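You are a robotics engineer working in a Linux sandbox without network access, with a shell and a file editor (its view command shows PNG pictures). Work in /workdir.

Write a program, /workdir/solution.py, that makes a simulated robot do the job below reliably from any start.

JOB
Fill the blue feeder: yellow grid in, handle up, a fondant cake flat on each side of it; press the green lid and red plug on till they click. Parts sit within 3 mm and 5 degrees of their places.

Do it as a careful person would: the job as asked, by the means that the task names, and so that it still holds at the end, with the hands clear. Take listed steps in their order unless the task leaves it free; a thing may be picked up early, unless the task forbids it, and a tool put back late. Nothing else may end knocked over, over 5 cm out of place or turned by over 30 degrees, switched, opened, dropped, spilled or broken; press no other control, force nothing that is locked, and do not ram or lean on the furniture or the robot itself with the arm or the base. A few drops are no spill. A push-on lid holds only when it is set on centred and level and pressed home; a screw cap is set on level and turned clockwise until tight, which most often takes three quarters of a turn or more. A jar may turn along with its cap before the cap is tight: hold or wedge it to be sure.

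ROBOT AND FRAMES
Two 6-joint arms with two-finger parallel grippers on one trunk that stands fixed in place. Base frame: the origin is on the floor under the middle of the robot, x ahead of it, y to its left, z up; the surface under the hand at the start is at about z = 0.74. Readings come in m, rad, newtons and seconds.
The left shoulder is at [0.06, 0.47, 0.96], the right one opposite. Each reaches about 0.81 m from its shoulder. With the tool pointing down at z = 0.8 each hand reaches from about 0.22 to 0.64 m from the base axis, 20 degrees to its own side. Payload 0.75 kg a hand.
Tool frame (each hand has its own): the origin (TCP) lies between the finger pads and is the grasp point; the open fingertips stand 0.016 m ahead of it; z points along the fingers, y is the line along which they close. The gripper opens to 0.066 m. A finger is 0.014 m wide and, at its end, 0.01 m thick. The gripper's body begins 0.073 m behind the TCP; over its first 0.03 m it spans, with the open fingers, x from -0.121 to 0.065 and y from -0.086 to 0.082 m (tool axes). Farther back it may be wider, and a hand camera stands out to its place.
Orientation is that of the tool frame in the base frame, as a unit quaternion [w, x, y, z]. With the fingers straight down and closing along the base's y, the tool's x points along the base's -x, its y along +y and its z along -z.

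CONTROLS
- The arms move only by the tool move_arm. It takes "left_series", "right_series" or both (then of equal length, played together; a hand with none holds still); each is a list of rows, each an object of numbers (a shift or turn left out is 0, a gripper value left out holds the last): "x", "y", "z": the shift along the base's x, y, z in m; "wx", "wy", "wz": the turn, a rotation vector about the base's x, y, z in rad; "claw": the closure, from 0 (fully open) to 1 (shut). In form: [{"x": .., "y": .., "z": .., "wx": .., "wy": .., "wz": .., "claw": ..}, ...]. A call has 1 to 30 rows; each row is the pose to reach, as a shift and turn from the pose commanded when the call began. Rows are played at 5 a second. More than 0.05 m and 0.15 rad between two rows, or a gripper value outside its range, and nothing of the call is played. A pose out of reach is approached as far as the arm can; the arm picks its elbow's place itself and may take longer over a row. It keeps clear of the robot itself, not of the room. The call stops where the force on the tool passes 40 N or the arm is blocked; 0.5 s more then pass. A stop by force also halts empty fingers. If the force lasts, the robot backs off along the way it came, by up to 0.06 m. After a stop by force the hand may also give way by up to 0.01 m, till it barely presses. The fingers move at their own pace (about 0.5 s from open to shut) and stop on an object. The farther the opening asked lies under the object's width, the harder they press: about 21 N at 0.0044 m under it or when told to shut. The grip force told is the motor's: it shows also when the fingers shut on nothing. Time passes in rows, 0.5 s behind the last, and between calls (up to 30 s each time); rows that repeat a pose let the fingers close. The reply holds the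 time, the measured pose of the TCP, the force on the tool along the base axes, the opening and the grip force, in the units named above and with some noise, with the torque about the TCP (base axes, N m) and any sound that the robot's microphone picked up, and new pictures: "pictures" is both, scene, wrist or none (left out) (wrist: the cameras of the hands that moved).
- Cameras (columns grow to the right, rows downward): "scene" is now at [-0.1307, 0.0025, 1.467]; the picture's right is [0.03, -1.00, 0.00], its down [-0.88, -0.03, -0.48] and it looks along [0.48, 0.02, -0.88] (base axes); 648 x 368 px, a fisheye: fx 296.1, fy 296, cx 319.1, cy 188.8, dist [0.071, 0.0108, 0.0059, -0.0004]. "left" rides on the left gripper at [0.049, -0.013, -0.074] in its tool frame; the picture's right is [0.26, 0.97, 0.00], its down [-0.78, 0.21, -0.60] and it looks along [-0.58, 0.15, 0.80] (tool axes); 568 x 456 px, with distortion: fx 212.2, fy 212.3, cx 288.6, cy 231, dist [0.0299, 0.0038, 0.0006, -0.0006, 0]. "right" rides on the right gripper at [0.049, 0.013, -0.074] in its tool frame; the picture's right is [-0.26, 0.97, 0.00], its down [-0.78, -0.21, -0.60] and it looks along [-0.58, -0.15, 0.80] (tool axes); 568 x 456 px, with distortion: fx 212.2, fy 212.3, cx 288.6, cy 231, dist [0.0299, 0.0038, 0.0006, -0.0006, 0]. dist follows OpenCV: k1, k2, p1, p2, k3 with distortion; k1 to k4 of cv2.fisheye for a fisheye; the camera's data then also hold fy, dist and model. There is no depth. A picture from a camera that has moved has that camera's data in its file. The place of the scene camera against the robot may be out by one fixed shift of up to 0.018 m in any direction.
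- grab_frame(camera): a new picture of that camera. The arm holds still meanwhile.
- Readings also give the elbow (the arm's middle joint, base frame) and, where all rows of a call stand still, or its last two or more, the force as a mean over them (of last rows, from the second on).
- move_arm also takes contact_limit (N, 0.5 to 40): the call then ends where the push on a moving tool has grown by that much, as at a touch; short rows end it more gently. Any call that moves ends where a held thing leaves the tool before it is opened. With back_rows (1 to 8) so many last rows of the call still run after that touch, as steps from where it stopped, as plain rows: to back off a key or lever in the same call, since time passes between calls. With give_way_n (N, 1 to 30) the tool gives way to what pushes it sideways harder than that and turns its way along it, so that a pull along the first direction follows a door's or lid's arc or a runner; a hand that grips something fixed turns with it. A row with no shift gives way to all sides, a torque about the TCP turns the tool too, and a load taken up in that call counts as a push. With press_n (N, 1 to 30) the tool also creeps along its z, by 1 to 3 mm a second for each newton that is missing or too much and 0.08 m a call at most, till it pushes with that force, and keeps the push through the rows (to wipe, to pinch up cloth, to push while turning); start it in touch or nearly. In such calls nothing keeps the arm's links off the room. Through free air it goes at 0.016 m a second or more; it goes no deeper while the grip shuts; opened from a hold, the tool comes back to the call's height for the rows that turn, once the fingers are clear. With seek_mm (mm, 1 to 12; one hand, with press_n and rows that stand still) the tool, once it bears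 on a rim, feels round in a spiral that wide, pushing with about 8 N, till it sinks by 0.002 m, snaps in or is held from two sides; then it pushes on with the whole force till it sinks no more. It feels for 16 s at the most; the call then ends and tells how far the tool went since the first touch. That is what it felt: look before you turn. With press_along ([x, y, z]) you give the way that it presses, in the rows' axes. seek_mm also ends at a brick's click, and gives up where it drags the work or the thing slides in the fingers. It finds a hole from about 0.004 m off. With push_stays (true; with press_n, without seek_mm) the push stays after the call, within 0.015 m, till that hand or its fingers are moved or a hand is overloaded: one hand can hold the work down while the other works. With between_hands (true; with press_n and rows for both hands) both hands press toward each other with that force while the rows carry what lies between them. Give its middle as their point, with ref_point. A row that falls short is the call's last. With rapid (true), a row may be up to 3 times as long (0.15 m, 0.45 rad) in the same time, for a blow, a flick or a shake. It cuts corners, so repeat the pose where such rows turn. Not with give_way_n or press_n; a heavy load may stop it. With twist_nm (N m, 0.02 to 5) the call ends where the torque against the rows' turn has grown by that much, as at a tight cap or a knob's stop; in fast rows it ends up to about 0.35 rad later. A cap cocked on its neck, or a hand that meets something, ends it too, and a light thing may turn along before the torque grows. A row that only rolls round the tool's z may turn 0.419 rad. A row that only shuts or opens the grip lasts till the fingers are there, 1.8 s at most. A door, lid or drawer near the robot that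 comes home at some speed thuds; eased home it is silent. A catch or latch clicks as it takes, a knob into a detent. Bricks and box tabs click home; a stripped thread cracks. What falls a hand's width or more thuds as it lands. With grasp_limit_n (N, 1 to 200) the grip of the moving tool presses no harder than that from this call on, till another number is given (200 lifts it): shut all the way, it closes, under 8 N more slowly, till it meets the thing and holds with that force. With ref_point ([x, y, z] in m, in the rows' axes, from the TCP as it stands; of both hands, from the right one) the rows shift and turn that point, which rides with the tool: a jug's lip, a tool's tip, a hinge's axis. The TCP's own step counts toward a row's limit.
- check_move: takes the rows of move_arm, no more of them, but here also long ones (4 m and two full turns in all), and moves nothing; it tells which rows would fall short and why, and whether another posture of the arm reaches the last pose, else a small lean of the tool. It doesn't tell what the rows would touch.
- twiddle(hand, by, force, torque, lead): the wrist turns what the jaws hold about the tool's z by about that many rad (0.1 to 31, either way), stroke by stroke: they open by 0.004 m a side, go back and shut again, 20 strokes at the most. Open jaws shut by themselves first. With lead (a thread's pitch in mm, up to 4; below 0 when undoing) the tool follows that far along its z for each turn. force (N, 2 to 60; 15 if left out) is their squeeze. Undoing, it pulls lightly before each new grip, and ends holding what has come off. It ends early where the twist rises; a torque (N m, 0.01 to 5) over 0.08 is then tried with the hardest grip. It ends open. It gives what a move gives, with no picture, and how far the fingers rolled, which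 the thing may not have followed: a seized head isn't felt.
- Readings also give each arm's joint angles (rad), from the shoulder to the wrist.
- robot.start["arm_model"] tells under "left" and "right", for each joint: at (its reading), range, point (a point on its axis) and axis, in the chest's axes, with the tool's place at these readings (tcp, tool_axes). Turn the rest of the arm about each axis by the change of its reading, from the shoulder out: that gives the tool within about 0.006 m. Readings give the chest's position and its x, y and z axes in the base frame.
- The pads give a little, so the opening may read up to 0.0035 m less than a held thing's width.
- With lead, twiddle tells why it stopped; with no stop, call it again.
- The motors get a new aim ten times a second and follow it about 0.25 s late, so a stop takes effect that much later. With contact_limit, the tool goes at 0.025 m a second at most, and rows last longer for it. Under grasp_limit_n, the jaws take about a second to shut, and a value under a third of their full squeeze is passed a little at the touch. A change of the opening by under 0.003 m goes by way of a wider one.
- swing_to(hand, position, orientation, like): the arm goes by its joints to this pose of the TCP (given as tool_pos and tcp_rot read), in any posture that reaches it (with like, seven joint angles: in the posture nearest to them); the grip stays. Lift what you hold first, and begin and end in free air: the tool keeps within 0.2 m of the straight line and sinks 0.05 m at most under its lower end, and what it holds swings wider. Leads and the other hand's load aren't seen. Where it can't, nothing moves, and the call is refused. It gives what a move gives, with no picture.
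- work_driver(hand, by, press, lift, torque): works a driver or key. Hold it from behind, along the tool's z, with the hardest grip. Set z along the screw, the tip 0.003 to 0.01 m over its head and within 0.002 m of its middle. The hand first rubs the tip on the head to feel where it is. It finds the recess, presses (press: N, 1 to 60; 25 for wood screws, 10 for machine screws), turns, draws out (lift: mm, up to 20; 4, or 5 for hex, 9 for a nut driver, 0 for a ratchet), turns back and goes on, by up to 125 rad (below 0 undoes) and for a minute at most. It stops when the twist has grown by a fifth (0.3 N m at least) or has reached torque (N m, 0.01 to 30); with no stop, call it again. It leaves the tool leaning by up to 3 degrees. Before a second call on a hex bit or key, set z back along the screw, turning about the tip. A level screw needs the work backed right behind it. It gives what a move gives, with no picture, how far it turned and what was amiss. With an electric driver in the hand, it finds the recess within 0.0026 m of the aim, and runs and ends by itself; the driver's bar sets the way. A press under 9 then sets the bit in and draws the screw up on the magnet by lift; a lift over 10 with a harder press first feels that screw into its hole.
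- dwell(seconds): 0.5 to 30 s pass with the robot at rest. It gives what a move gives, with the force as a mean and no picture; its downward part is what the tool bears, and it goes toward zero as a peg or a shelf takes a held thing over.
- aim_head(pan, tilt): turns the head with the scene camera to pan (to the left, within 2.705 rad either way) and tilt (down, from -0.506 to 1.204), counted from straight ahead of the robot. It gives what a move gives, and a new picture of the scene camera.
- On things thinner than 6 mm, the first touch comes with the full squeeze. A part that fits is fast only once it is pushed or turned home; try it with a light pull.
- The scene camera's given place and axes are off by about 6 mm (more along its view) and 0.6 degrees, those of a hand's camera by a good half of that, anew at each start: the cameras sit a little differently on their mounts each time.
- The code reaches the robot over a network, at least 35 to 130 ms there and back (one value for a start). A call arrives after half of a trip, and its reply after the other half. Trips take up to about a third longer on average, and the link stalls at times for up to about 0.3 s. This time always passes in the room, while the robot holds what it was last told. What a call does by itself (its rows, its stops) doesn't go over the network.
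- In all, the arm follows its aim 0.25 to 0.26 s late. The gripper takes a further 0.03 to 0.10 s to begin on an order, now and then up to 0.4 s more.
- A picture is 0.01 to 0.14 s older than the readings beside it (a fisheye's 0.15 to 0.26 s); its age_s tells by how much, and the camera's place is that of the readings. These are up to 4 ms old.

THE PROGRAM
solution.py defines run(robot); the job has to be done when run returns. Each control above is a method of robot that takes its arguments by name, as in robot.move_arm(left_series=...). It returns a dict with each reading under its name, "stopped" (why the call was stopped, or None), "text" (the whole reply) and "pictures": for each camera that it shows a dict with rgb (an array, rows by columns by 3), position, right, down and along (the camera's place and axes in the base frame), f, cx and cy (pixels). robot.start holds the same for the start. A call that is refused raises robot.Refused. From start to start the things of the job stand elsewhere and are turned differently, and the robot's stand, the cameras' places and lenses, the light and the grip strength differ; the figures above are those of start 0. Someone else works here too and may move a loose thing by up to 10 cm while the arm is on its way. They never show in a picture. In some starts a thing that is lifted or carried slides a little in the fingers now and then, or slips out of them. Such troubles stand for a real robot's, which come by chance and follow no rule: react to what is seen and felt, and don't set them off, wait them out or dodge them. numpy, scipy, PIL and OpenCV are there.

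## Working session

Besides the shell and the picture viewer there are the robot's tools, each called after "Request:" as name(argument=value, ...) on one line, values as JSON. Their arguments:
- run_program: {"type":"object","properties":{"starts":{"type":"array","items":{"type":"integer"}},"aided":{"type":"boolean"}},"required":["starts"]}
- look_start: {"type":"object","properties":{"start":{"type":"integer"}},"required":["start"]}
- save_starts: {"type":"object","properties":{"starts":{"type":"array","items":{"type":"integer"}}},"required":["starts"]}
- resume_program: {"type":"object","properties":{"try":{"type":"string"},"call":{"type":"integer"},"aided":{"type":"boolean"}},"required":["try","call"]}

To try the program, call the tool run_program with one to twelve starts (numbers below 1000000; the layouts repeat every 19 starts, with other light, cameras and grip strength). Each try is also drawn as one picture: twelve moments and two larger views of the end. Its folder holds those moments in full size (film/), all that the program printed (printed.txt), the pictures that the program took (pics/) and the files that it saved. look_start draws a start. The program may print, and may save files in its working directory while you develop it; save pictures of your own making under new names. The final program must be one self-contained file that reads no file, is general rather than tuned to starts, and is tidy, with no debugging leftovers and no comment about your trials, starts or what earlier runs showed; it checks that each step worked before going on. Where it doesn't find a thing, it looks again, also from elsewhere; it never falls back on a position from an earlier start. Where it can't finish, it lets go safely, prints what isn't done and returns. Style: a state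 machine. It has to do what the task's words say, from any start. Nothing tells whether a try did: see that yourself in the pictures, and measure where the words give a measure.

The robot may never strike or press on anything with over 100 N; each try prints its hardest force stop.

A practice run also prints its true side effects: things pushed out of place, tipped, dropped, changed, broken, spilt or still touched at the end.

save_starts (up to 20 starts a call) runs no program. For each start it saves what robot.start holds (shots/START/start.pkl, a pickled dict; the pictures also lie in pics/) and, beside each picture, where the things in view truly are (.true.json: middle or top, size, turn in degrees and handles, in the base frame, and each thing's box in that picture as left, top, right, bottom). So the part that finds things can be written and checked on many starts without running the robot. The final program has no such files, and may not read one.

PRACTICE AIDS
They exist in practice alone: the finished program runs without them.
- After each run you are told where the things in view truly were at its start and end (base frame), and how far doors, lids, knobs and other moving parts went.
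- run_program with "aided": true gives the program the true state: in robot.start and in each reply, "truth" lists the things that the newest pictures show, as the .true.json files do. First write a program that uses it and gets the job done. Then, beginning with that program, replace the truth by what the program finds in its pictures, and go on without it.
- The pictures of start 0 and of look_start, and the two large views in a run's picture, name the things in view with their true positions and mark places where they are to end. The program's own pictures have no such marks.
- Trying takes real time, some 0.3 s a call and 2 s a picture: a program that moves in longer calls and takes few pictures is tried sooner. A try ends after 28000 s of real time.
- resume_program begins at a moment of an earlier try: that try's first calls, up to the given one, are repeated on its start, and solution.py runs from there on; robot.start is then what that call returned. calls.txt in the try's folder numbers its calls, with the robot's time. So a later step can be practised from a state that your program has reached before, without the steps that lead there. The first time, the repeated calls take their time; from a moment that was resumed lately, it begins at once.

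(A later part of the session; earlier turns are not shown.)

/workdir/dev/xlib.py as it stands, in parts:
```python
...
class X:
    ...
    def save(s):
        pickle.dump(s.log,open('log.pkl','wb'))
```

Request:
run_program(starts=[1030,1031,1032,1033,1034,1035,1036,1037,1038,1039,1040,1041])

```text
start 1030: the program ran to its end; ended at 396 s after 218 calls; force stops 0; side effects: none; picture: runs/067_start1030/film.png
truly, at the start (base frame, m): fondant feeder middle [0.419, 0.012, 0.767], turned -93.0 degrees; bee grid middle [0.523, 0.155, 0.762], turned -90.0 degrees; fondant cake middle [0.42, 0.362, 0.759], turned 105.0 degrees; fondant cake middle [0.562, 0.28, 0.759], turned 105.0 degrees; feeder lid middle [0.464, -0.129, 0.754], turned -90.0 degrees; vent plug middle [0.427, -0.232, 0.751], turned -2.0 degrees; silicone spatula middle [0.66, 0.31, 0.746], turned -86.0 degrees; marker pen middle [0.63, 0.08, 0.749], turned -82.0 degrees; kitchen scale middle [0.44, -0.385, 0.749], turned -90.0 degrees; kitchen scale tare button middle [0.364, -0.44, 0.759], slid to -0.0 (shut 0.0, open 0.002)
truly, at the end (base frame, m): fondant feeder middle [0.419, 0.012, 0.767], turned -93.0 degrees; feeder lid middle [0.419, 0.012, 0.8], turned -93.0 degrees; vent plug middle [0.419, 0.012, 0.817], turned 165.0 degrees; kitchen scale tare button middle [0.364, -0.44, 0.759], slid to -0.0 (shut 0.0, open 0.002); kitchen scale middle [0.44, -0.385, 0.749], turned -90.0 degrees; wire bow middle [0.648, 0.65, 0.75], turned -90.0 degrees
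truly, parts that move: kitchen scale tare button slides from 0 (shut) to 2 (open) mm: -0 at the start, -0 to -0 on the way, -0 at the end; opened carton front flap turns from 0 (shut) to 150 (open) degrees: -0 at the start, -0 to -0 on the way, -0 at the end; opened carton left flap turns from 0 (shut) to 150 (open) degrees: -0 at the start, -0 to -0 on the way, -0 at the end
The feeder is filled and shut.

start 1031: the program ran to its end; ended at 389 s after 212 calls; force stops 0; side effects: none; picture: runs/067_start1031/film.png
truly, at the start (base frame, m): fondant feeder middle [0.478, 0.01, 0.767], turned -98.0 degrees; bee grid middle [0.492, 0.149, 0.762], turned -90.0 degrees; fondant cake middle [0.557, 0.332, 0.759], turned 92.0 degrees; fondant cake middle [0.458, 0.385, 0.759], turned 77.0 degrees; feeder lid middle [0.447, -0.153, 0.754], turned -92.0 degrees; vent plug middle [0.588, -0.132, 0.751], turned 100.0 degrees; marker pen middle [0.63, 0.08, 0.749], turned -82.0 degrees; silicone spatula middle [0.66, 0.31, 0.746], turned -86.0 degrees
truly, at the end (base frame, m): fondant feeder middle [0.476, 0.008, 0.767], turned -99.0 degrees; feeder lid middle [0.476, 0.008, 0.8], turned -99.0 degrees; vent plug middle [0.476, 0.008, 0.817], turned 121.0 degrees; kitchen scale tare button middle [0.364, -0.44, 0.759], slid to -0.0 (shut 0.0, open 0.002); kitchen scale middle [0.44, -0.385, 0.749], turned -90.0 degrees; wire bow middle [0.648, 0.65, 0.75], turned -90.0 degrees
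truly, parts that move: kitchen scale tare button slides from 0 (shut) to 2 (open) mm: -0 at the start, -0 to -0 on the way, -0 at the end; opened carton front flap turns from 0 (shut) to 150 (open) degrees: -0 at the start, -0 to -0 on the way, -0 at the end; opened carton left flap turns from 0 (shut) to 150 (open) degrees: -0 at the start, -0 to -0 on the way, -0 at the end
The feeder is filled and shut.

start 1032: the program ran to its end; ended at 393 s after 217 calls; force stops 0; side effects: none; picture: runs/067_start1032/film.png
truly, at the start (base frame, m): fondant feeder middle [0.391, 0.103, 0.767], turned -104.0 degrees; bee grid middle [0.381, 0.271, 0.762], turned -90.0 degrees; fondant cake middle [0.414, 0.38, 0.759], turned -171.0 degrees; fondant cake middle [0.522, 0.236, 0.759], turned -88.0 degrees; feeder lid middle [0.426, -0.051, 0.754], turned -88.0 degrees; vent plug middle [0.33, -0.16, 0.751], turned -42.0 degrees; kitchen scale middle [0.39, -0.285, 0.749], turned -90.0 degrees; silicone spatula middle [0.61, 0.41, 0.746], turned -86.0 degrees; kitchen scale tare button middle [0.314, -0.34, 0.759], slid to -0.0 (shut 0.0, open 0.002); marker pen middle [0.58, 0.18, 0.749], turned -82.0 degrees; top wax paper sheet middle [0.664, -0.143, 0.741]; middle wax paper sheet middle [0.663, -0.145, 0.741]; bottom wax paper sheet middle [0.662, -0.147, 0.74]
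truly, at the end (base frame, m): fondant feeder middle [0.39, 0.105, 0.767], turned -105.0 degrees; feeder lid middle [0.39, 0.105, 0.8], turned -105.0 degrees; vent plug middle [0.39, 0.105, 0.817], turned -168.0 degrees; kitchen scale tare button middle [0.314, -0.34, 0.759], slid to -0.0 (shut 0.0, open 0.002); kitchen scale middle [0.39, -0.285, 0.749], turned -90.0 degrees; wire bow middle [0.598, 0.75, 0.75], turned -90.0 degrees; silicone spatula middle [0.61, 0.41, 0.746], turned -86.0 degrees
truly, parts that move: kitchen scale tare button slides from 0 (shut) to 2 (open) mm: -0 at the start, -0 to -0 on the way, -0 at the end; opened carton front flap turns from 0 (shut) to 150 (open) degrees: -0 at the start, -0 to -0 on the way, -0 at the end; opened carton left flap turns from 0 (shut) to 150 (open) degrees: -0 at the start, -0 to -0 on the way, -0 at the end
The feeder is filled and shut.

start 1033: the program ran to its end; ended at 445 s after 237 calls; force stops 0; side effects: none; picture: runs/067_start1033/film.png
truly, at the start (base frame, m): fondant feeder middle [0.438, 0.093, 0.767], turned -94.0 degrees; bee grid middle [0.52, 0.274, 0.762], turned -99.0 degrees; fondant cake middle [0.374, 0.357, 0.759], turned 3.0 degrees; fondant cake middle [0.516, 0.387, 0.759], turned 10.0 degrees; feeder lid middle [0.432, -0.049, 0.754], turned -92.0 degrees; vent plug middle [0.412, -0.159, 0.751], turned 69.0 degrees; kitchen scale middle [0.44, -0.285, 0.749], turned -90.0 degrees; silicone spatula middle [0.66, 0.41, 0.746], turned -86.0 degrees; kitchen scale tare button middle [0.364, -0.34, 0.759], slid to -0.0 (shut 0.0, open 0.002); marker pen middle [0.63, 0.18, 0.749], turned -82.0 degrees; top wax paper sheet middle [0.714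, -0.143, 0.741]; middle wax paper sheet middle [0.713, -0.145, 0.741]; bottom wax paper sheet middle [0.712, -0.147, 0.74]
truly, at the end (base frame, m): fondant feeder middle [0.438, 0.092, 0.767], turned -95.0 degrees; feeder lid middle [0.438, 0.092, 0.8], turned -95.0 degrees; vent plug middle [0.438, 0.092, 0.817], turned -27.0 degrees; kitchen scale tare button middle [0.364, -0.34, 0.759], slid to -0.0 (shut 0.0, open 0.002); kitchen scale middle [0.44, -0.285, 0.749], turned -90.0 degrees; wire bow middle [0.648, 0.75, 0.75], turned -90.0 degrees; silicone spatula middle [0.66, 0.41, 0.746], turned -86.0 degrees
truly, parts that move: kitchen scale tare button slides from 0 (shut) to 2 (open) mm: -0 at the start, -0 to -0 on the way, -0 at the end; opened carton front flap turns from 0 (shut) to 150 (open) degrees: -0 at the start, -0 to -0 on the way, -0 at the end; opened carton left flap turns from 0 (shut) to 150 (open) degrees: -0 at the start, -0 to -0 on the way, -0 at the end
The feeder is filled and shut.

start 1034: the program ran to its end; ended at 461 s after 252 calls; force stops 0; side effects: none; picture: runs/067_start1034/film.png
truly, at the start (base frame, m): fondant feeder middle [0.515, 0.052, 0.767], turned -95.0 degrees; bee grid middle [0.49, 0.234, 0.762], turned -89.0 degrees; fondant cake middle [0.624, 0.274, 0.759], turned 81.0 degrees; fondant cake middle [0.536, 0.387, 0.759], turned -176.0 degrees; feeder lid middle [0.501, -0.106, 0.754], turned -88.0 degrees; vent plug middle [0.611, -0.113, 0.751], turned 104.0 degrees; kitchen scale middle [0.49, -0.335, 0.749], turned -90.0 degrees; kitchen scale tare button middle [0.414, -0.39, 0.759], slid to -0.0 (shut 0.0, open 0.002); marker pen middle [0.68, 0.13, 0.749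], turned -82.0 degrees
truly, at the end (base frame, m): fondant feeder middle [0.513, 0.05, 0.767], turned -95.0 degrees; feeder lid middle [0.513, 0.05, 0.8], turned -95.0 degrees; vent plug middle [0.513, 0.05, 0.817], turned 90.0 degrees; kitchen scale tare button middle [0.414, -0.39, 0.759], slid to -0.0 (shut 0.0, open 0.002); kitchen scale middle [0.49, -0.335, 0.749], turned -90.0 degrees; wire bow middle [0.698, 0.7, 0.75], turned -90.0 degrees
truly, parts that move: kitchen scale tare button slides from 0 (shut) to 2 (open) mm: -0 at the start, -0 to -0 on the way, -0 at the end; opened carton front flap turns from 0 (shut) to 150 (open) degrees: -0 at the start, -0 to -0 on the way, -0 at the end; opened carton left flap turns from 0 (shut) to 150 (open) degrees: -0 at the start, -0 to -0 on the way, -0 at the end
approach: the grid isn't where it was
The feeder is filled and shut.

start 1035: the program ran to its end; ended at 441 s after 228 calls; force stops 0; side effects: none; picture: runs/067_start1035/film.png
truly, at the start (base frame, m): fondant feeder middle [0.481, 0.046, 0.767], turned -85.0 degrees; bee grid middle [0.491, 0.2, 0.762], turned -88.0 degrees; fondant cake middle [0.399, 0.346, 0.759], turned 6.0 degrees; fondant cake middle [0.531, 0.35, 0.759], turned -3.0 degrees; feeder lid middle [0.412, -0.105, 0.754], turned -89.0 degrees; vent plug middle [0.536, -0.134, 0.751], turned -158.0 degrees; kitchen scale middle [0.44, -0.335, 0.749], turned -90.0 degrees; kitchen scale tare button middle [0.364, -0.39, 0.759], slid to -0.0 (shut 0.0, open 0.002); marker pen middle [0.63, 0.13, 0.749], turned -82.0 degrees
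truly, at the end (base frame, m): fondant feeder middle [0.482, 0.044, 0.767], turned -85.0 degrees; feeder lid middle [0.482, 0.044, 0.8], turned -85.0 degrees; vent plug middle [0.482, 0.044, 0.817], turned -102.0 degrees; kitchen scale tare button middle [0.364, -0.39, 0.759], slid to -0.0 (shut 0.0, open 0.002); kitchen scale middle [0.44, -0.335, 0.749], turned -90.0 degrees; wire bow middle [0.648, 0.7, 0.75], turned -90.0 degrees; silicone spatula middle [0.66, 0.36, 0.746], turned -86.0 degrees
truly, parts that move: kitchen scale tare button slides from 0 (shut) to 2 (open) mm: -0 at the start, -0 to -0 on the way, -0 at the end; opened carton front flap turns from 0 (shut) to 150 (open) degrees: -0 at the start, -0 to -0 on the way, -0 at the end; opened carton left flap turns from 0 (shut) to 150 (open) degrees: -0 at the start, -0 to -0 on the way, -0 at the end
The feeder is filled and shut.

start 1036: the program ran to its end; ended at 443 s after 239 calls; force stops 0; side effects: none; picture: runs/067_start1036/film.png
truly, at the start (base frame, m): fondant feeder middle [0.286, 0.066, 0.767], turned -91.0 degrees; bee grid middle [0.301, 0.238, 0.762], turned -109.0 degrees; fondant cake middle [0.419, 0.182, 0.759], turned 84.0 degrees; fondant cake middle [0.282, 0.355, 0.759], turned -2.0 degrees; feeder lid middle [0.304, -0.076, 0.754], turned -88.0 degrees; vent plug middle [0.223, -0.179, 0.751], turned -79.0 degrees; marker pen middle [0.48, 0.13, 0.749], turned -82.0 degrees; silicone spatula middle [0.51, 0.36, 0.746], turned -86.0 degrees; kitchen scale middle [0.29, -0.335, 0.749], turned -90.0 degrees; top wax paper sheet middle [0.564, -0.193, 0.741]; middle wax paper sheet middle [0.563, -0.195, 0.741]; bottom wax paper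 sheet middle [0.562, -0.197, 0.74]; opened carton front flap middle [0.738, 0.117, 0.985], turned to -0.0 degrees (shut 0.0, open 150.0); kitchen scale tare button middle [0.214, -0.39, 0.759], slid to -0.0 (shut 0.0, open 0.002); opened carton left flap middle [0.768, 0.181, 0.989], turned to -0.0 degrees (shut 0.0, open 150.0); yellow-ended wooden block middle [0.669, -0.322, 0.797], turned -135.0 degrees
truly, at the end (base frame, m): fondant feeder middle [0.285, 0.066, 0.767], turned -90.0 degrees; feeder lid middle [0.285, 0.066, 0.8], turned 90.0 degrees; vent plug middle [0.285, 0.066, 0.817], turned 152.0 degrees; wire bow middle [0.498, 0.7, 0.75], turned -90.0 degrees; kitchen scale tare button middle [0.214, -0.39, 0.759], slid to -0.0 (shut 0.0, open 0.002); kitchen scale middle [0.29, -0.335, 0.749], turned -90.0 degrees; silicone spatula middle [0.51, 0.36, 0.746], turned -86.0 degrees; yellow-ended wooden block middle [0.669, -0.322, 0.797], turned -135.0 degrees; plain wooden block middle [0.672, -0.337, 0.759], turned -137.0 degrees
truly, parts that move: opened carton front flap turns from 0 (shut) to 150 (open) degrees: -0 at the start, -0 to -0 on the way, -0 at the end; kitchen scale tare button slides from 0 (shut) to 2 (open) mm: -0 at the start, -0 to -0 on the way, -0 at the end; opened carton left flap turns from 0 (shut) to 150 (open) degrees: -0 at the start, -0 to -0 on the way, -0 at the end; opened carton right flap turns from 0 (shut) to 150 (open) degrees: -0 at the start, -0 to -0 on the way, -0 at the end
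reach: the plug isn't where it was
The feeder is filled and shut.

start 1037: the program ran to its end; ended at 502 s after 278 calls; force stops 0; side effects: none; picture: runs/067_start1037/film.png
truly, at the start (base frame, m): fondant feeder middle [0.432, 0.058, 0.767], turned -87.0 degrees; bee grid middle [0.386, 0.209, 0.762], turned -96.0 degrees; fondant cake middle [0.348, 0.403, 0.759], turned 88.0 degrees; fondant cake middle [0.489, 0.327, 0.759], turned 175.0 degrees; feeder lid middle [0.387, -0.086, 0.754], turned -88.0 degrees; vent plug middle [0.444, -0.192, 0.751], turned -10.0 degrees; kitchen scale middle [0.39, -0.335, 0.749], turned -90.0 degrees; marker pen middle [0.58, 0.13, 0.749], turned -82.0 degrees; silicone spatula middle [0.61, 0.36, 0.746], turned -86.0 degrees; kitchen scale tare button middle [0.314, -0.39, 0.759], slid to -0.0 (shut 0.0, open 0.002); top wax paper sheet middle [0.664, -0.193, 0.741]; middle wax paper sheet middle [0.663, -0.195, 0.741]; bottom wax paper sheet middle [0.662, -0.197, 0.74]
truly, at the end (base frame, m): fondant feeder middle [0.43, 0.059, 0.767], turned -87.0 degrees; feeder lid middle [0.43, 0.059, 0.8], turned -87.0 degrees; vent plug middle [0.43, 0.059, 0.817], turned -105.0 degrees; kitchen scale tare button middle [0.314, -0.39, 0.759], slid to -0.0 (shut 0.0, open 0.002); kitchen scale middle [0.39, -0.335, 0.749], turned -90.0 degrees; wire bow middle [0.598, 0.7, 0.75], turned -90.0 degrees; silicone spatula middle [0.61, 0.36, 0.746], turned -86.0 degrees
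truly, parts that move: kitchen scale tare button slides from 0 (shut) to 2 (open) mm: -0 at the start, -0 to -0 on the way, -0 at the end; opened carton front flap turns from 0 (shut) to 150 (open) degrees: -0 at the start, -0 to -0 on the way, -0 at the end; opened carton left flap turns from 0 (shut) to 150 (open) degrees: -0 at the start, -0 to -0 on the way, -0 at the end
carry: stopped in row 6 (left hand): the held thing left the tool; the commanded pose is now the measured one
The feeder is filled and shut.

start 1038: the program ran to its end; ended at 373 s after 199 calls; force stops 0; side effects: none; picture: runs/067_start1038/film.png
truly, at the start (base frame, m): fondant feeder middle [0.323, 0.057, 0.767], turned -89.0 degrees; bee grid middle [0.417, 0.205, 0.762], turned -98.0 degrees; fondant cake middle [0.354, 0.397, 0.759], turned 102.0 degrees; fondant cake middle [0.467, 0.342, 0.759], turned 99.0 degrees; feeder lid middle [0.33, -0.102, 0.754], turned -85.0 degrees; vent plug middle [0.275, -0.202, 0.751], turned -88.0 degrees; marker pen middle [0.53, 0.13, 0.749], turned -82.0 degrees; kitchen scale middle [0.34, -0.335, 0.749], turned -90.0 degrees; top wax paper sheet middle [0.614, -0.193, 0.741]; middle wax paper sheet middle [0.613, -0.195, 0.741]; bottom wax paper sheet middle [0.612, -0.197, 0.74]; silicone spatula middle [0.56, 0.36, 0.746], turned -86.0 degrees; kitchen scale tare button middle [0.264, -0.39, 0.759], slid to -0.0 (shut 0.0, open 0.002)
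truly, at the end (base frame, m): fondant feeder middle [0.323, 0.057, 0.767], turned -89.0 degrees; feeder lid middle [0.323, 0.057, 0.8], turned 91.0 degrees; vent plug middle [0.323, 0.057, 0.817], turned 165.0 degrees; kitchen scale tare button middle [0.264, -0.39, 0.759], slid to -0.0 (shut 0.0, open 0.002); wire bow middle [0.548, 0.7, 0.75], turned -90.0 degrees; kitchen scale middle [0.34, -0.335, 0.749], turned -90.0 degrees; silicone spatula middle [0.56, 0.36, 0.746], turned -86.0 degrees
truly, parts that move: kitchen scale tare button slides from 0 (shut) to 2 (open) mm: -0 at the start, -0 to -0 on the way, -0 at the end; opened carton left flap turns from 0 (shut) to 150 (open) degrees: -0 at the start, -0 to -0 on the way, -0 at the end; opened carton front flap turns from 0 (shut) to 150 (open) degrees: -0 at the start, -0 to -0 on the way, -0 at the end
The feeder is filled and shut.

start 1039: the program ran to its end; ended at 463 s after 229 calls; force stops 0; side effects: none; picture: runs/067_start1039/film.png
truly, at the start (base frame, m): fondant feeder middle [0.368, 0.04, 0.767], turned -88.0 degrees; bee grid middle [0.341, 0.222, 0.762], turned -165.0 degrees; fondant cake middle [0.448, 0.455, 0.759], turned 151.0 degrees; fondant cake middle [0.482, 0.236, 0.759], turned 43.0 degrees; feeder lid middle [0.382, -0.099, 0.754], turned -92.0 degrees; vent plug middle [0.325, -0.206, 0.751], turned -53.0 degrees; kitchen scale middle [0.39, -0.335, 0.749], turned -90.0 degrees; marker pen middle [0.58, 0.13, 0.749], turned -82.0 degrees; kitchen scale tare button middle [0.314, -0.39, 0.759], slid to -0.0 (shut 0.0, open 0.002); top wax paper sheet middle [0.664, -0.193, 0.741]; middle wax paper sheet middle [0.663, -0.195,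 0.741]; bottom wax paper sheet middle [0.662, -0.197, 0.74]
truly, at the end (base frame, m): fondant feeder middle [0.368, 0.042, 0.767], turned -89.0 degrees; feeder lid middle [0.368, 0.042, 0.8], turned -89.0 degrees; vent plug middle [0.368, 0.042, 0.817], turned -176.0 degrees; kitchen scale tare button middle [0.314, -0.39, 0.759], slid to -0.0 (shut 0.0, open 0.002); kitchen scale middle [0.39, -0.335, 0.749], turned -90.0 degrees; wire bow middle [0.598, 0.7, 0.75], turned -90.0 degrees; silicone spatula middle [0.61, 0.36, 0.746], turned -86.0 degrees
truly, parts that move: kitchen scale tare button slides from 0 (shut) to 2 (open) mm: -0 at the start, -0 to -0 on the way, -0 at the end; opened carton front flap turns from 0 (shut) to 150 (open) degrees: -0 at the start, -0 to -0 on the way, -0 at the end; opened carton left flap turns from 0 (shut) to 150 (open) degrees: -0 at the start, -0 to -0 on the way, -0 at the end
reach: the plug isn't where it was
The feeder is filled and shut.

start 1040: the program ran to its end; ended at 427 s after 226 calls; force stops 0; side effects: none; picture: runs/067_start1040/film.png
truly, at the start (base frame, m): fondant feeder middle [0.432, 0.051, 0.767], turned -95.0 degrees; bee grid middle [0.467, 0.206, 0.762], turned 96.0 degrees; fondant cake middle [0.413, 0.383, 0.759], turned 142.0 degrees; fondant cake middle [0.545, 0.384, 0.759], turned 124.0 degrees; feeder lid middle [0.457, -0.096, 0.754], turned -92.0 degrees; vent plug middle [0.369, -0.213, 0.751], turned -159.0 degrees; kitchen scale middle [0.44, -0.335, 0.749], turned -90.0 degrees; kitchen scale tare button middle [0.364, -0.39, 0.759], slid to -0.0 (shut 0.0, open 0.002); marker pen middle [0.63, 0.13, 0.749], turned -82.0 degrees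; silicone spatula middle [0.66, 0.36, 0.746], turned -86.0 degrees; bottom wax paper sheet middle [0.712, -0.197, 0.74]; middle wax paper sheet middle [0.713, -0.195, 0.741]; top wax paper sheet middle [0.714, -0.193, 0.741]
truly, at the end (base frame, m): fondant feeder middle [0.429, 0.051, 0.767], turned -95.0 degrees; feeder lid middle [0.429, 0.051, 0.8], turned -95.0 degrees; vent plug middle [0.429, 0.051, 0.817], turned 66.0 degrees; kitchen scale tare button middle [0.364, -0.39, 0.759], slid to -0.0 (shut 0.0, open 0.002); kitchen scale middle [0.44, -0.335, 0.749], turned -90.0 degrees; wire bow middle [0.648, 0.7, 0.75], turned -90.0 degrees
truly, parts that move: kitchen scale tare button slides from 0 (shut) to 2 (open) mm: -0 at the start, -0 to -0 on the way, -0 at the end; opened carton front flap turns from 0 (shut) to 150 (open) degrees: -0 at the start, -0 to -0 on the way, -0 at the end; opened carton left flap turns from 0 (shut) to 150 (open) degrees: -0 at the start, -0 to -0 on the way, -0 at the end
The feeder is filled and shut.

start 1041: the program ran to its end; ended at 471 s after 241 calls; force stops 0; side effects: none; picture: runs/067_start1041/film.png
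truly, at the start (base frame, m): fondant feeder middle [0.377, -0.095, 0.767], turned -101.0 degrees; bee grid middle [0.439, 0.058, 0.762], turned -99.0 degrees; fondant cake middle [0.309, 0.18, 0.759], turned -70.0 degrees; fondant cake middle [0.486, 0.186, 0.759], turned -43.0 degrees; feeder lid middle [0.364, -0.249, 0.754], turned -87.0 degrees; vent plug middle [0.367, -0.351, 0.751], turned 56.0 degrees; kitchen scale middle [0.39, -0.485, 0.749], turned -90.0 degrees; marker pen middle [0.58, -0.02, 0.749], turned -82.0 degrees; top wax paper sheet middle [0.664, -0.343, 0.741]; middle wax paper sheet middle [0.663, -0.345, 0.741]; bottom wax paper sheet middle [0.662, -0.347, 0.74]; kitchen scale tare button middle [0.314, -0.54, 0.759], slid to -0.0 (shut 0.0, open 0.002); silicone spatula middle [0.61, 0.21, 0.746], turned -86.0 degrees
truly, at the end (base frame, m): fondant feeder middle [0.378, -0.093, 0.767], turned -101.0 degrees; feeder lid middle [0.378, -0.093, 0.8], turned 79.0 degrees; vent plug middle [0.378, -0.093, 0.817], turned -165.0 degrees; kitchen scale tare button middle [0.314, -0.54, 0.759], slid to -0.0 (shut 0.0, open 0.002); kitchen scale middle [0.39, -0.485, 0.749], turned -90.0 degrees; wire bow middle [0.598, 0.55, 0.75], turned -90.0 degrees; bottom wax paper sheet middle [0.662, -0.347, 0.74]; middle wax paper sheet middle [0.663, -0.345, 0.741]; top wax paper sheet middle [0.664, -0.343, 0.741]
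truly, parts that move: kitchen scale tare button slides from 0 (shut) to 2 (open) mm: -0 at the start, -0 to -0 on the way, -0 at the end; opened carton front flap turns from 0 (shut) to 150 (open) degrees: -0 at the start, -0 to -0 on the way, -0 at the end; opened carton left flap turns from 0 (shut) to 150 (open) degrees: -0 at the start, -0 to -0 on the way, -0 at the end
The feeder is filled and shut.
```

```bash
cd /workdir && cat dev/meas.py | head -80; cat dev/tr.sh; grep -n -iE "left the tool|heard" runs/067_start1037/calls.txt | cut -c1-260 | head; head -5 runs/067_start1037/calls.txt | cut -c1-300
```

```text
"""offline: both cakes against the feeder, in the last close pictures before the lid. usage: meas.py out.png RUN:x:y:yaw ..."""
exec(open('/workdir/dev/lib.py').read())
from PIL import Image
import os
from multiprocessing import Pool
def one(arg):
    run,x,y,yaw=arg.split(':'); F=flat_pose(float(x),float(y),TABLE,float(yaw)*DEG)
    def load(n,c,white=None):
        d=json.load(open(f'runs/{run}/pics/{n:03d}_{c}.json')); d['rgb']=np.array(Image.open(f'runs/{run}/pics/{n:03d}_{c}.png').convert('RGB'))
        return View(d,white)
    W={c:load(0,c).white for c in ('left','right','scene')}
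    nums=sorted({int(os.path.basename(p)[:3]) for p in glob.glob(f'runs/{run}/pics/*_scene.png')})
    nums=[n for n in nums if all(os.path.exists(f'runs/{run}/pics/{n:03d}_{c}.png') for c in SIDES)]
    seats=[flat_pose(0,s*31.5*MM,6.7*MM) for s in (-1,1)]
    def bodies(f): return [(SHAPES[FEEDER],f),(SHAPES[GRID],f@flat_pose(0,0,4*MM)),*[(CAKE_IN_SHADE,f@s) for s in seats]]
    def measure(n,c):
        v=load(n,c,W[c]); cam=inverse(v.read_pose); best=None
        if c!='scene' and np.linalg.norm((cam@F)[:3,3])>0.42: return None
        for k in range(8):
            st=nudged(cam@F,np.r_[np.random.default_rng(k).normal(size=3)*0.008*(k>0),0,0,0])
            s=track(v,bodies(st),0,variances(12,2.5))
            if s: s=track(v,bodies(s.place),0,variances(2,1))
            if s and (not best or s.support>best.support): best=s
            if best and best.support>0.8: break
        if not best or best.support<0.5: return None
        f=best.place; R=np.kron(np.eye(2),f[:3,:3]); out=[]
        for i in (2,3):
            s=track(v,bodies(f),i,R@variances((2.5,2.5,0.4),(0.4,0.4,2))@R.T+variances(0.3,0.2))
            out.append(s and (difference(inverse(f)@s.place,seats[i-2]),s.support,s.edges))
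        return v,f,best.support,out
    n=[n for n in nums if n-1 in nums][-1]
    ms={c:measure(n,c) for c in (*SIDES,'scene')}; lines=[]
    for k,s in enumerate((-1,1)):
        got=[(c,m[3][k]) for c,m in ms.items() if m and m[3][k] and m[3][k][1]>0.45]
        lines.append(f'{run[-4:]} pic {n} cake{s:+d}: '+' | '.join('%s %.1f %.1f z%.1f %.1f° (%d)'%(c[0],o[0][0]/MM,s*31.5+o[0][1]/MM,o[0][2]/MM,o[0][5]/DEG,o[2]) for c,o in got))
    ok=[m for c,m in ms.items() if m and c!='scene']
    if not ok: return lines,np.zeros((320,320,3),np.uint8)
    v,f=max(ok,key=lambda m:min(o[1]*o[2] if o else 0 for o in m[3]))[:2]
    raw=cv2.resize((255*(v.rgb/255)**.8).astype(np.uint8),None,fx=4,fy=4,interpolation=cv2.INTER_CUBIC); p=v.project(apply(f,UP*0.04))*4
    h=int(4*212*0.115/np.linalg.norm(apply(f,UP*0.04)))
    im=cv2.resize(cv2.getRectSubPix(raw,(2*h,2*h),tuple(map(float,p))),(320,320),interpolation=cv2.INTER_AREA)
    cv2.putText(im,f'{run[-4:]} pic {n}',(4,16),0,0.55,(255,255,0),2)
    return lines,im
if __name__=='__main__':
    res=Pool(2).map(one,sys.argv[2:]); ims=[r[1] for r in res]
    for r in res: print(*r[0],sep='\n')
    ims+=[0*ims[0]]*(-len(ims)%5)
    cv2.imwrite(sys.argv[1],np.vstack([np.hstack(ims[i:i+5]) for i in range(0,len(ims),5)])[...,::-1])
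#!/bin/bash
# brief trace of a run
grep -E "DROP|TROUBLE|TEXT|FINAL|searched|plan |Traceback|Error|== (mend|set_down|give_up|inspect)" /workdir/runs/$1/trace.txt | cut -c1-${2:-200}
1 6.6 s move_arm
2 13.2 s move_arm
3 14.4 s move_arm
4 15.7 s aim_head
5 22.6 s move_arm
```

View /workdir/runs/067_start1037/film.png

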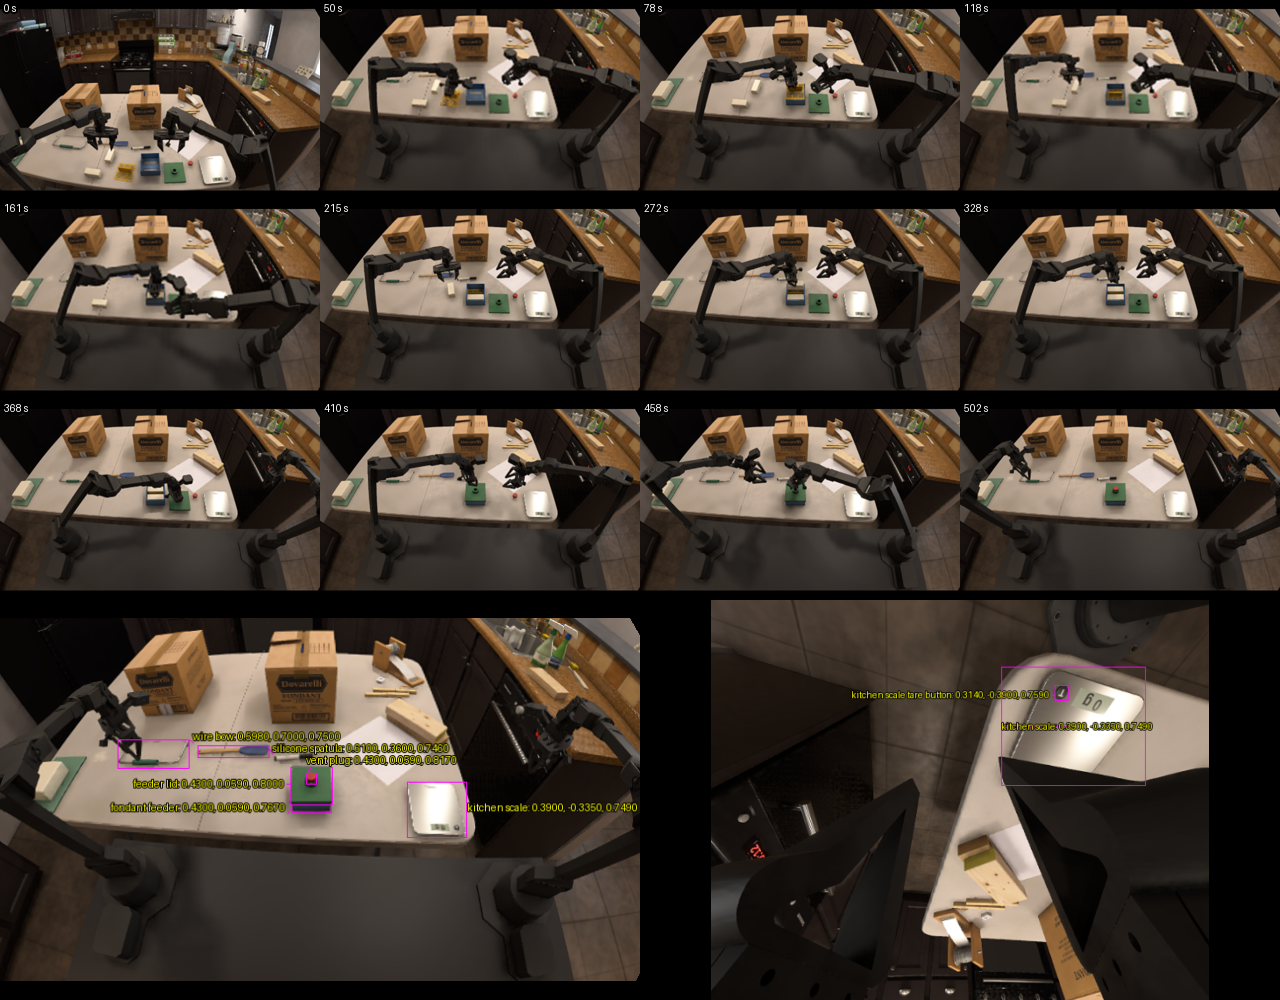

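```bash
cd /workdir && export OMP_NUM_THREADS=1 && time python3 dev/meas.py my/meas067.png 067_start1030:0.419:0.012:-93 067_start1031:0.476:0.008:-99 067_start1032:0.39:0.105:-105 067_start1033:0.438:0.092:-95 067_start1034:0.513:0.05:-95 067_start1035:0.482:0.044:-85 067_start1036:0.285:0.066:-90 067_start1037:0.43:0.059:-87 067_start1038:0.323:0.057:-89 067_start1039:0.368:0.042:-89 067_start1040:0.429:0.051:-95 067_start1041:0.378:-0.093:-101; cmp solution.py my/final_b.py && echo same
```

```text
1030 pic 152 cake-1: l -0.3 -31.1 z0.2 -0.2° (70) | r -1.0 -31.2 z0.1 -0.1° (64) | s -0.5 -33.0 z-0.0 0.1° (59)
1030 pic 152 cake+1: l 0.0 31.7 z0.3 -0.4° (90) | r -1.2 32.2 z0.1 -0.2° (77) | s -0.7 32.6 z0.0 0.2° (58)
1031 pic 155 cake-1: l 0.1 -31.2 z-0.1 -0.2° (41) | r -0.7 -31.2 z0.1 -0.6° (45) | s -0.1 -32.7 z-0.0 -0.1° (46)
1031 pic 155 cake+1: l -1.0 31.8 z0.4 -0.2° (54) | r -0.9 32.9 z0.1 -1.1° (45) | s -1.0 33.1 z0.1 -0.1° (49)
1032 pic 148 cake-1: l 0.2 -31.7 z-0.0 0.2° (61) | r -0.0 -32.1 z0.0 0.4° (46) | s 0.6 -33.7 z-0.1 -0.2° (49)
1032 pic 148 cake+1: l 0.1 30.8 z-0.0 0.0° (86) | r -1.3 31.6 z0.1 0.3° (52) | s -1.3 32.2 z0.0 -0.3° (55)
1033 pic 165 cake-1: l 1.1 -31.3 z0.0 0.1° (64) | r -0.6 -32.0 z-0.1 -0.1° (73) | s -0.1 -32.9 z-0.0 -0.1° (46)
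1033 pic 165 cake+1: l -1.0 31.5 z0.2 0.4° (51) | r -0.2 31.5 z-0.0 0.0° (73) | s -0.9 32.2 z0.0 0.2° (49)
1034 pic 182 cake-1: l 0.6 -32.1 z-0.0 0.7° (33) | r -0.4 -31.5 z0.0 0.2° (44) | s -0.0 -32.8 z-0.0 0.2° (46)
1034 pic 182 cake+1: l -1.4 31.1 z-0.3 -0.1° (52) | r -1.7 32.3 z0.1 -0.8° (45) | s -0.6 32.4 z0.0 0.1° (47)
1035 pic 158 cake-1: l -0.1 -31.4 z0.2 -0.4° (88) | r -1.2 -31.5 z0.0 -0.7° (79) | s 0.0 -32.6 z-0.0 -0.1° (57)
1035 pic 158 cake+1: l -0.5 31.1 z0.5 -0.6° (90) | r -2.0 32.0 z0.1 -0.8° (77) | s -0.7 32.7 z0.1 -0.1° (60)
1036 pic 176 cake-1: l 0.8 -31.6 z0.0 -0.2° (50) | r -0.4 -31.5 z0.0 -0.1° (49) | s 0.1 -32.8 z-0.0 -0.3° (14)
1036 pic 176 cake+1: l -0.0 31.2 z-0.2 0.0° (49) | r -1.6 32.5 z0.1 -0.1° (76) | s -0.3 30.2 z-0.0 -0.3° (10)
1037 pic 209 cake-1: l 1.2 -31.5 z-0.0 0.6° (58) | r -0.2 -31.5 z0.0 0.3° (50) | s 0.3 -30.8 z0.0 -0.2° (57)
1037 pic 209 cake+1: l -0.3 31.1 z0.5 0.3° (62) | r -1.1 31.5 z0.2 -0.3° (75) | s 0.5 31.9 z0.0 -0.1° (56)
1038 pic 143 cake-1: l 0.1 -31.4 z0.0 -0.5° (54) | r -0.8 -32.0 z-0.0 -0.1° (78) | s -0.4 -33.6 z-0.1 -0.1° (60)
1038 pic 143 cake+1: l 0.2 31.2 z-0.8 0.3° (88) | r -1.2 31.9 z0.0 0.3° (53) | s -1.2 31.9 z0.0 0.3° (57)
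1039 pic 169 cake-1: l 0.7 -30.8 z-0.1 1.3° (56) | r -0.1 -31.4 z0.0 0.5° (75) | s -0.8 -33.0 z-0.0 0.5° (58)
1039 pic 169 cake+1: l -0.9 30.6 z-0.1 0.1° (73) | r -0.3 31.1 z0.1 0.1° (74) | s -1.2 32.0 z0.0 -0.1° (57)
1040 pic 166 cake-1: l 0.0 -31.0 z-0.1 0.2° (60) | r -0.2 -32.0 z-0.1 0.1° (56) | s -0.4 -32.6 z-0.0 0.2° (47)
1040 pic 166 cake+1: l -0.2 31.0 z-0.0 -0.3° (45) | r -0.4 31.4 z0.0 -0.4° (47) | s -0.9 32.5 z0.0 -0.1° (48)
1041 pic 186 cake-1: l -1.6 -30.3 z0.0 -1.0° (33) | r -1.0 -30.9 z0.0 0.2° (49) | s -0.2 -33.4 z-0.1 -0.3° (57)
1041 pic 186 cake+1: l -0.3 30.8 z-0.2 0.1° (63) | r -0.6 32.0 z0.0 0.5° (55) | s 0.9 31.7 z0.0 0.2° (42)
same
real	0m12.920s
user	0m23.143s
sys	0m0.774s
```

View /workdir/my/meas067.png

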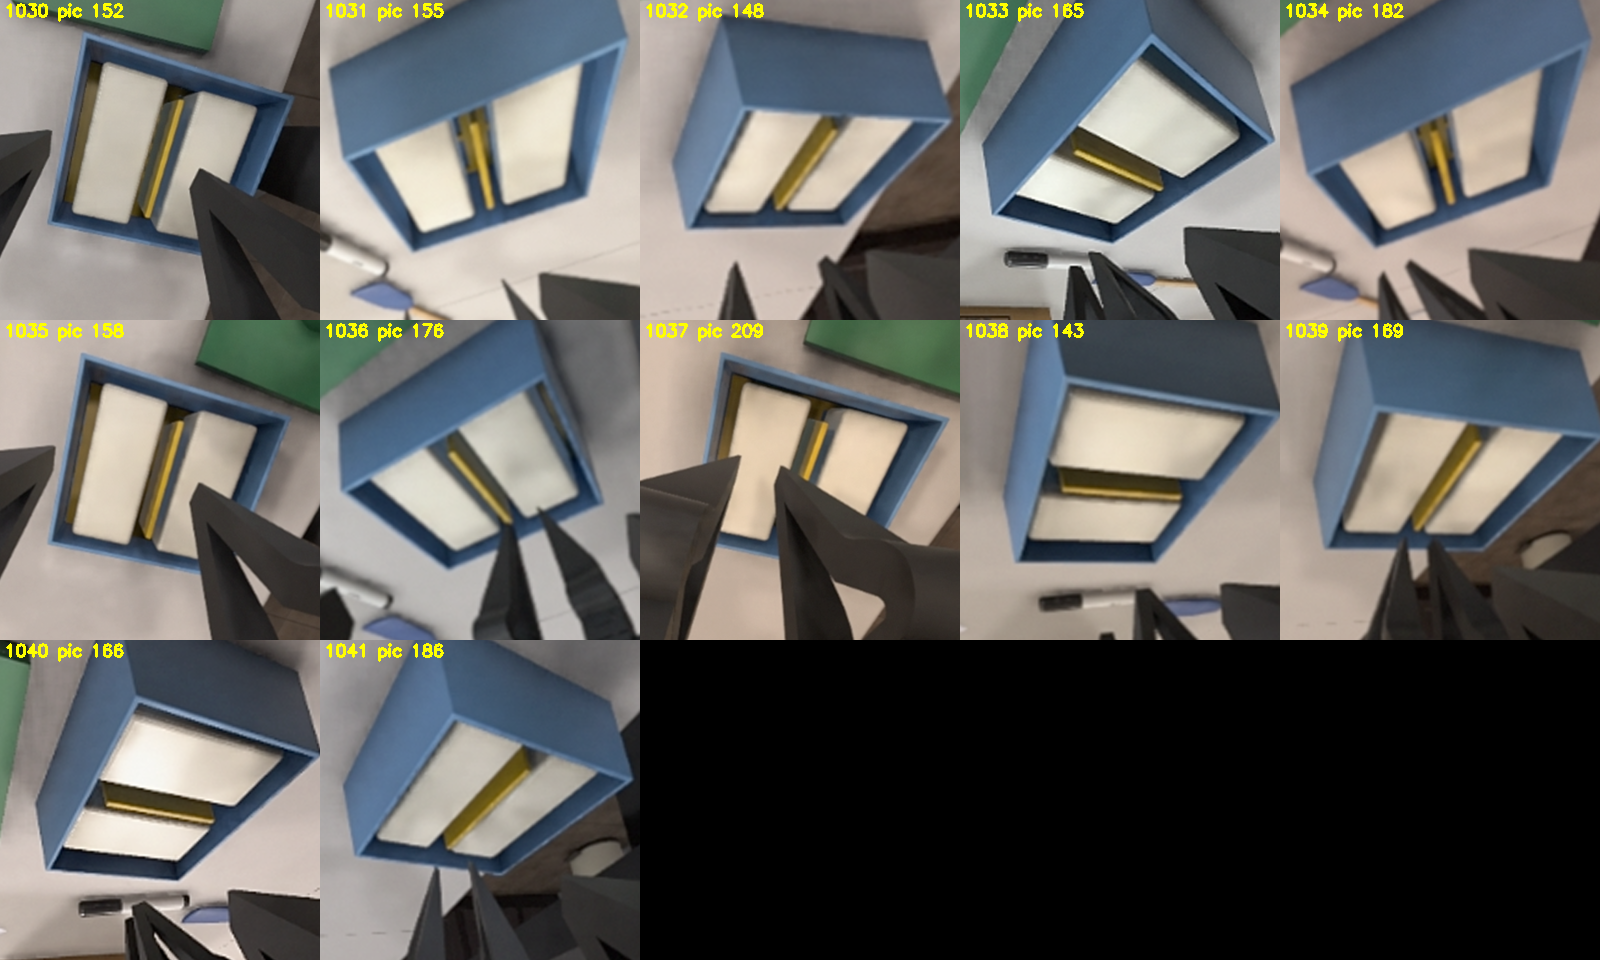

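```bash
cd /workdir && python3 - <<'E'
from PIL import Image, ImageDraw
ims=[]
for s in range(1030,1042):
    im=Image.open(f'runs/067_start{s}/film.png').convert('RGB')
    w,h=im.size
    c=im.crop((0,h-400,640,h)).resize((480,300))
    ImageDraw.Draw(c).text((4,4),str(s),fill=(0,255,255))
    ims.append(c)
out=Image.new('RGB',(480*4,300*3))
for i,c in enumerate(ims): out.paste(c,(480*(i%4),300*(i//4)))
out.save('my/ends067.png')
E
```

```text
(no output)
```

View /workdir/my/ends067.png

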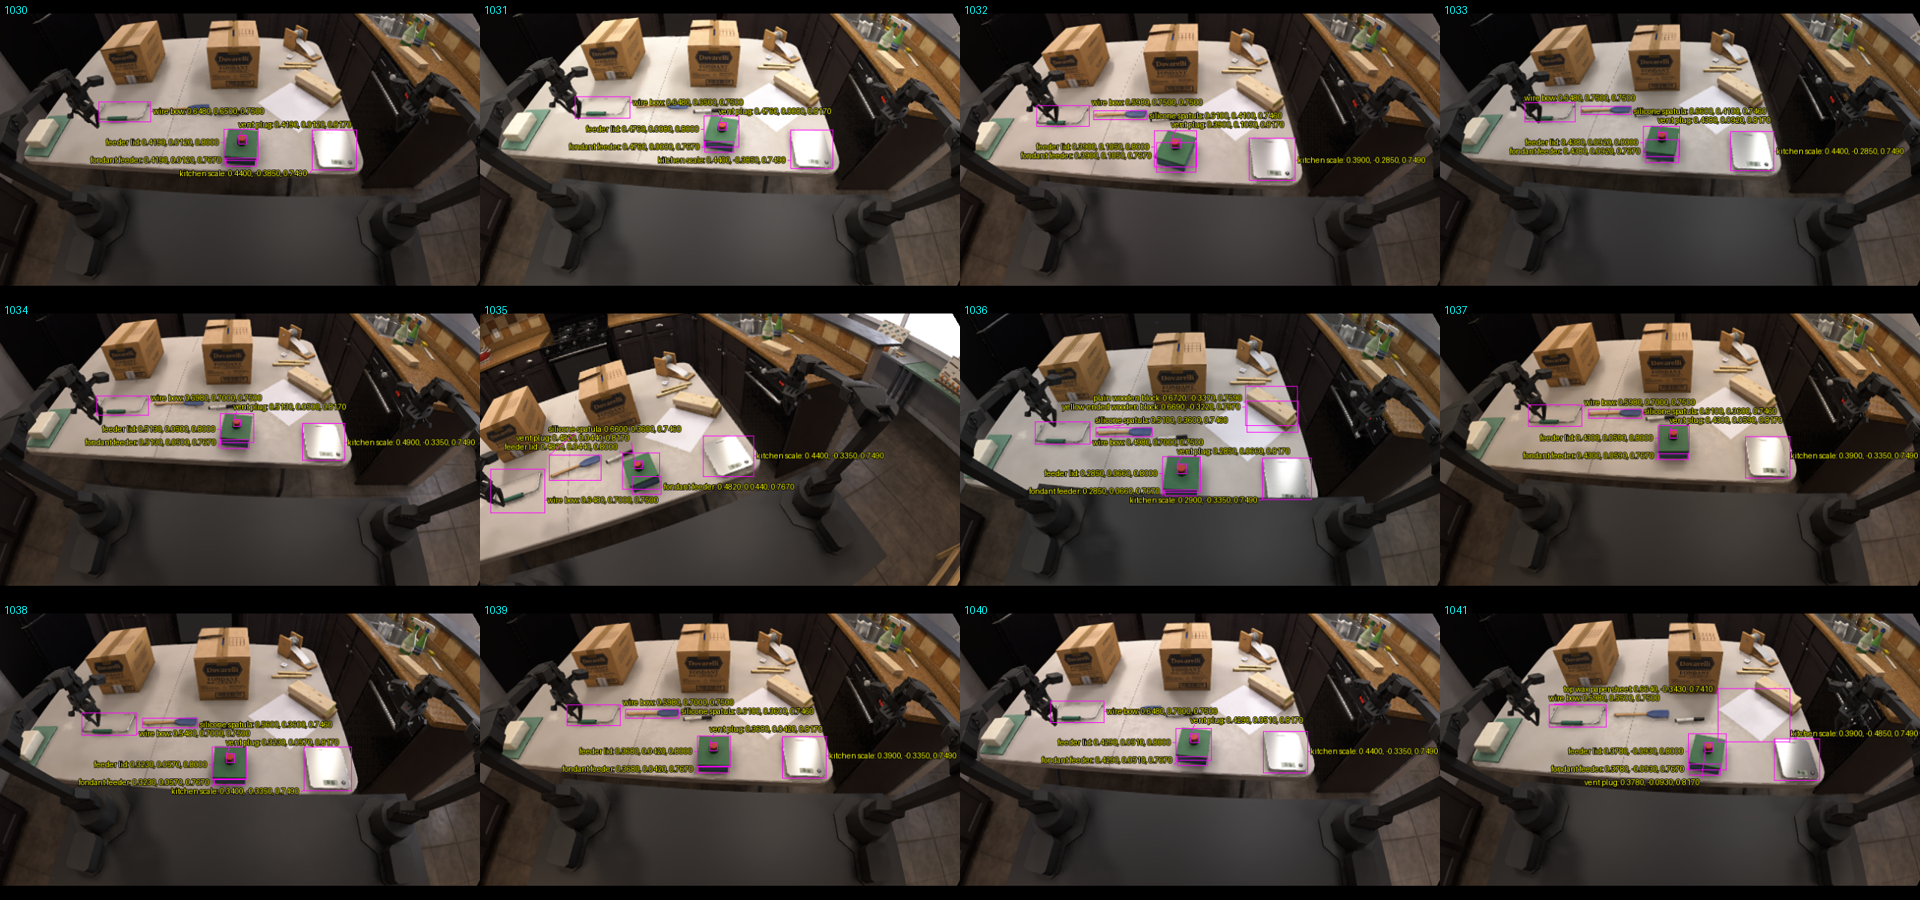

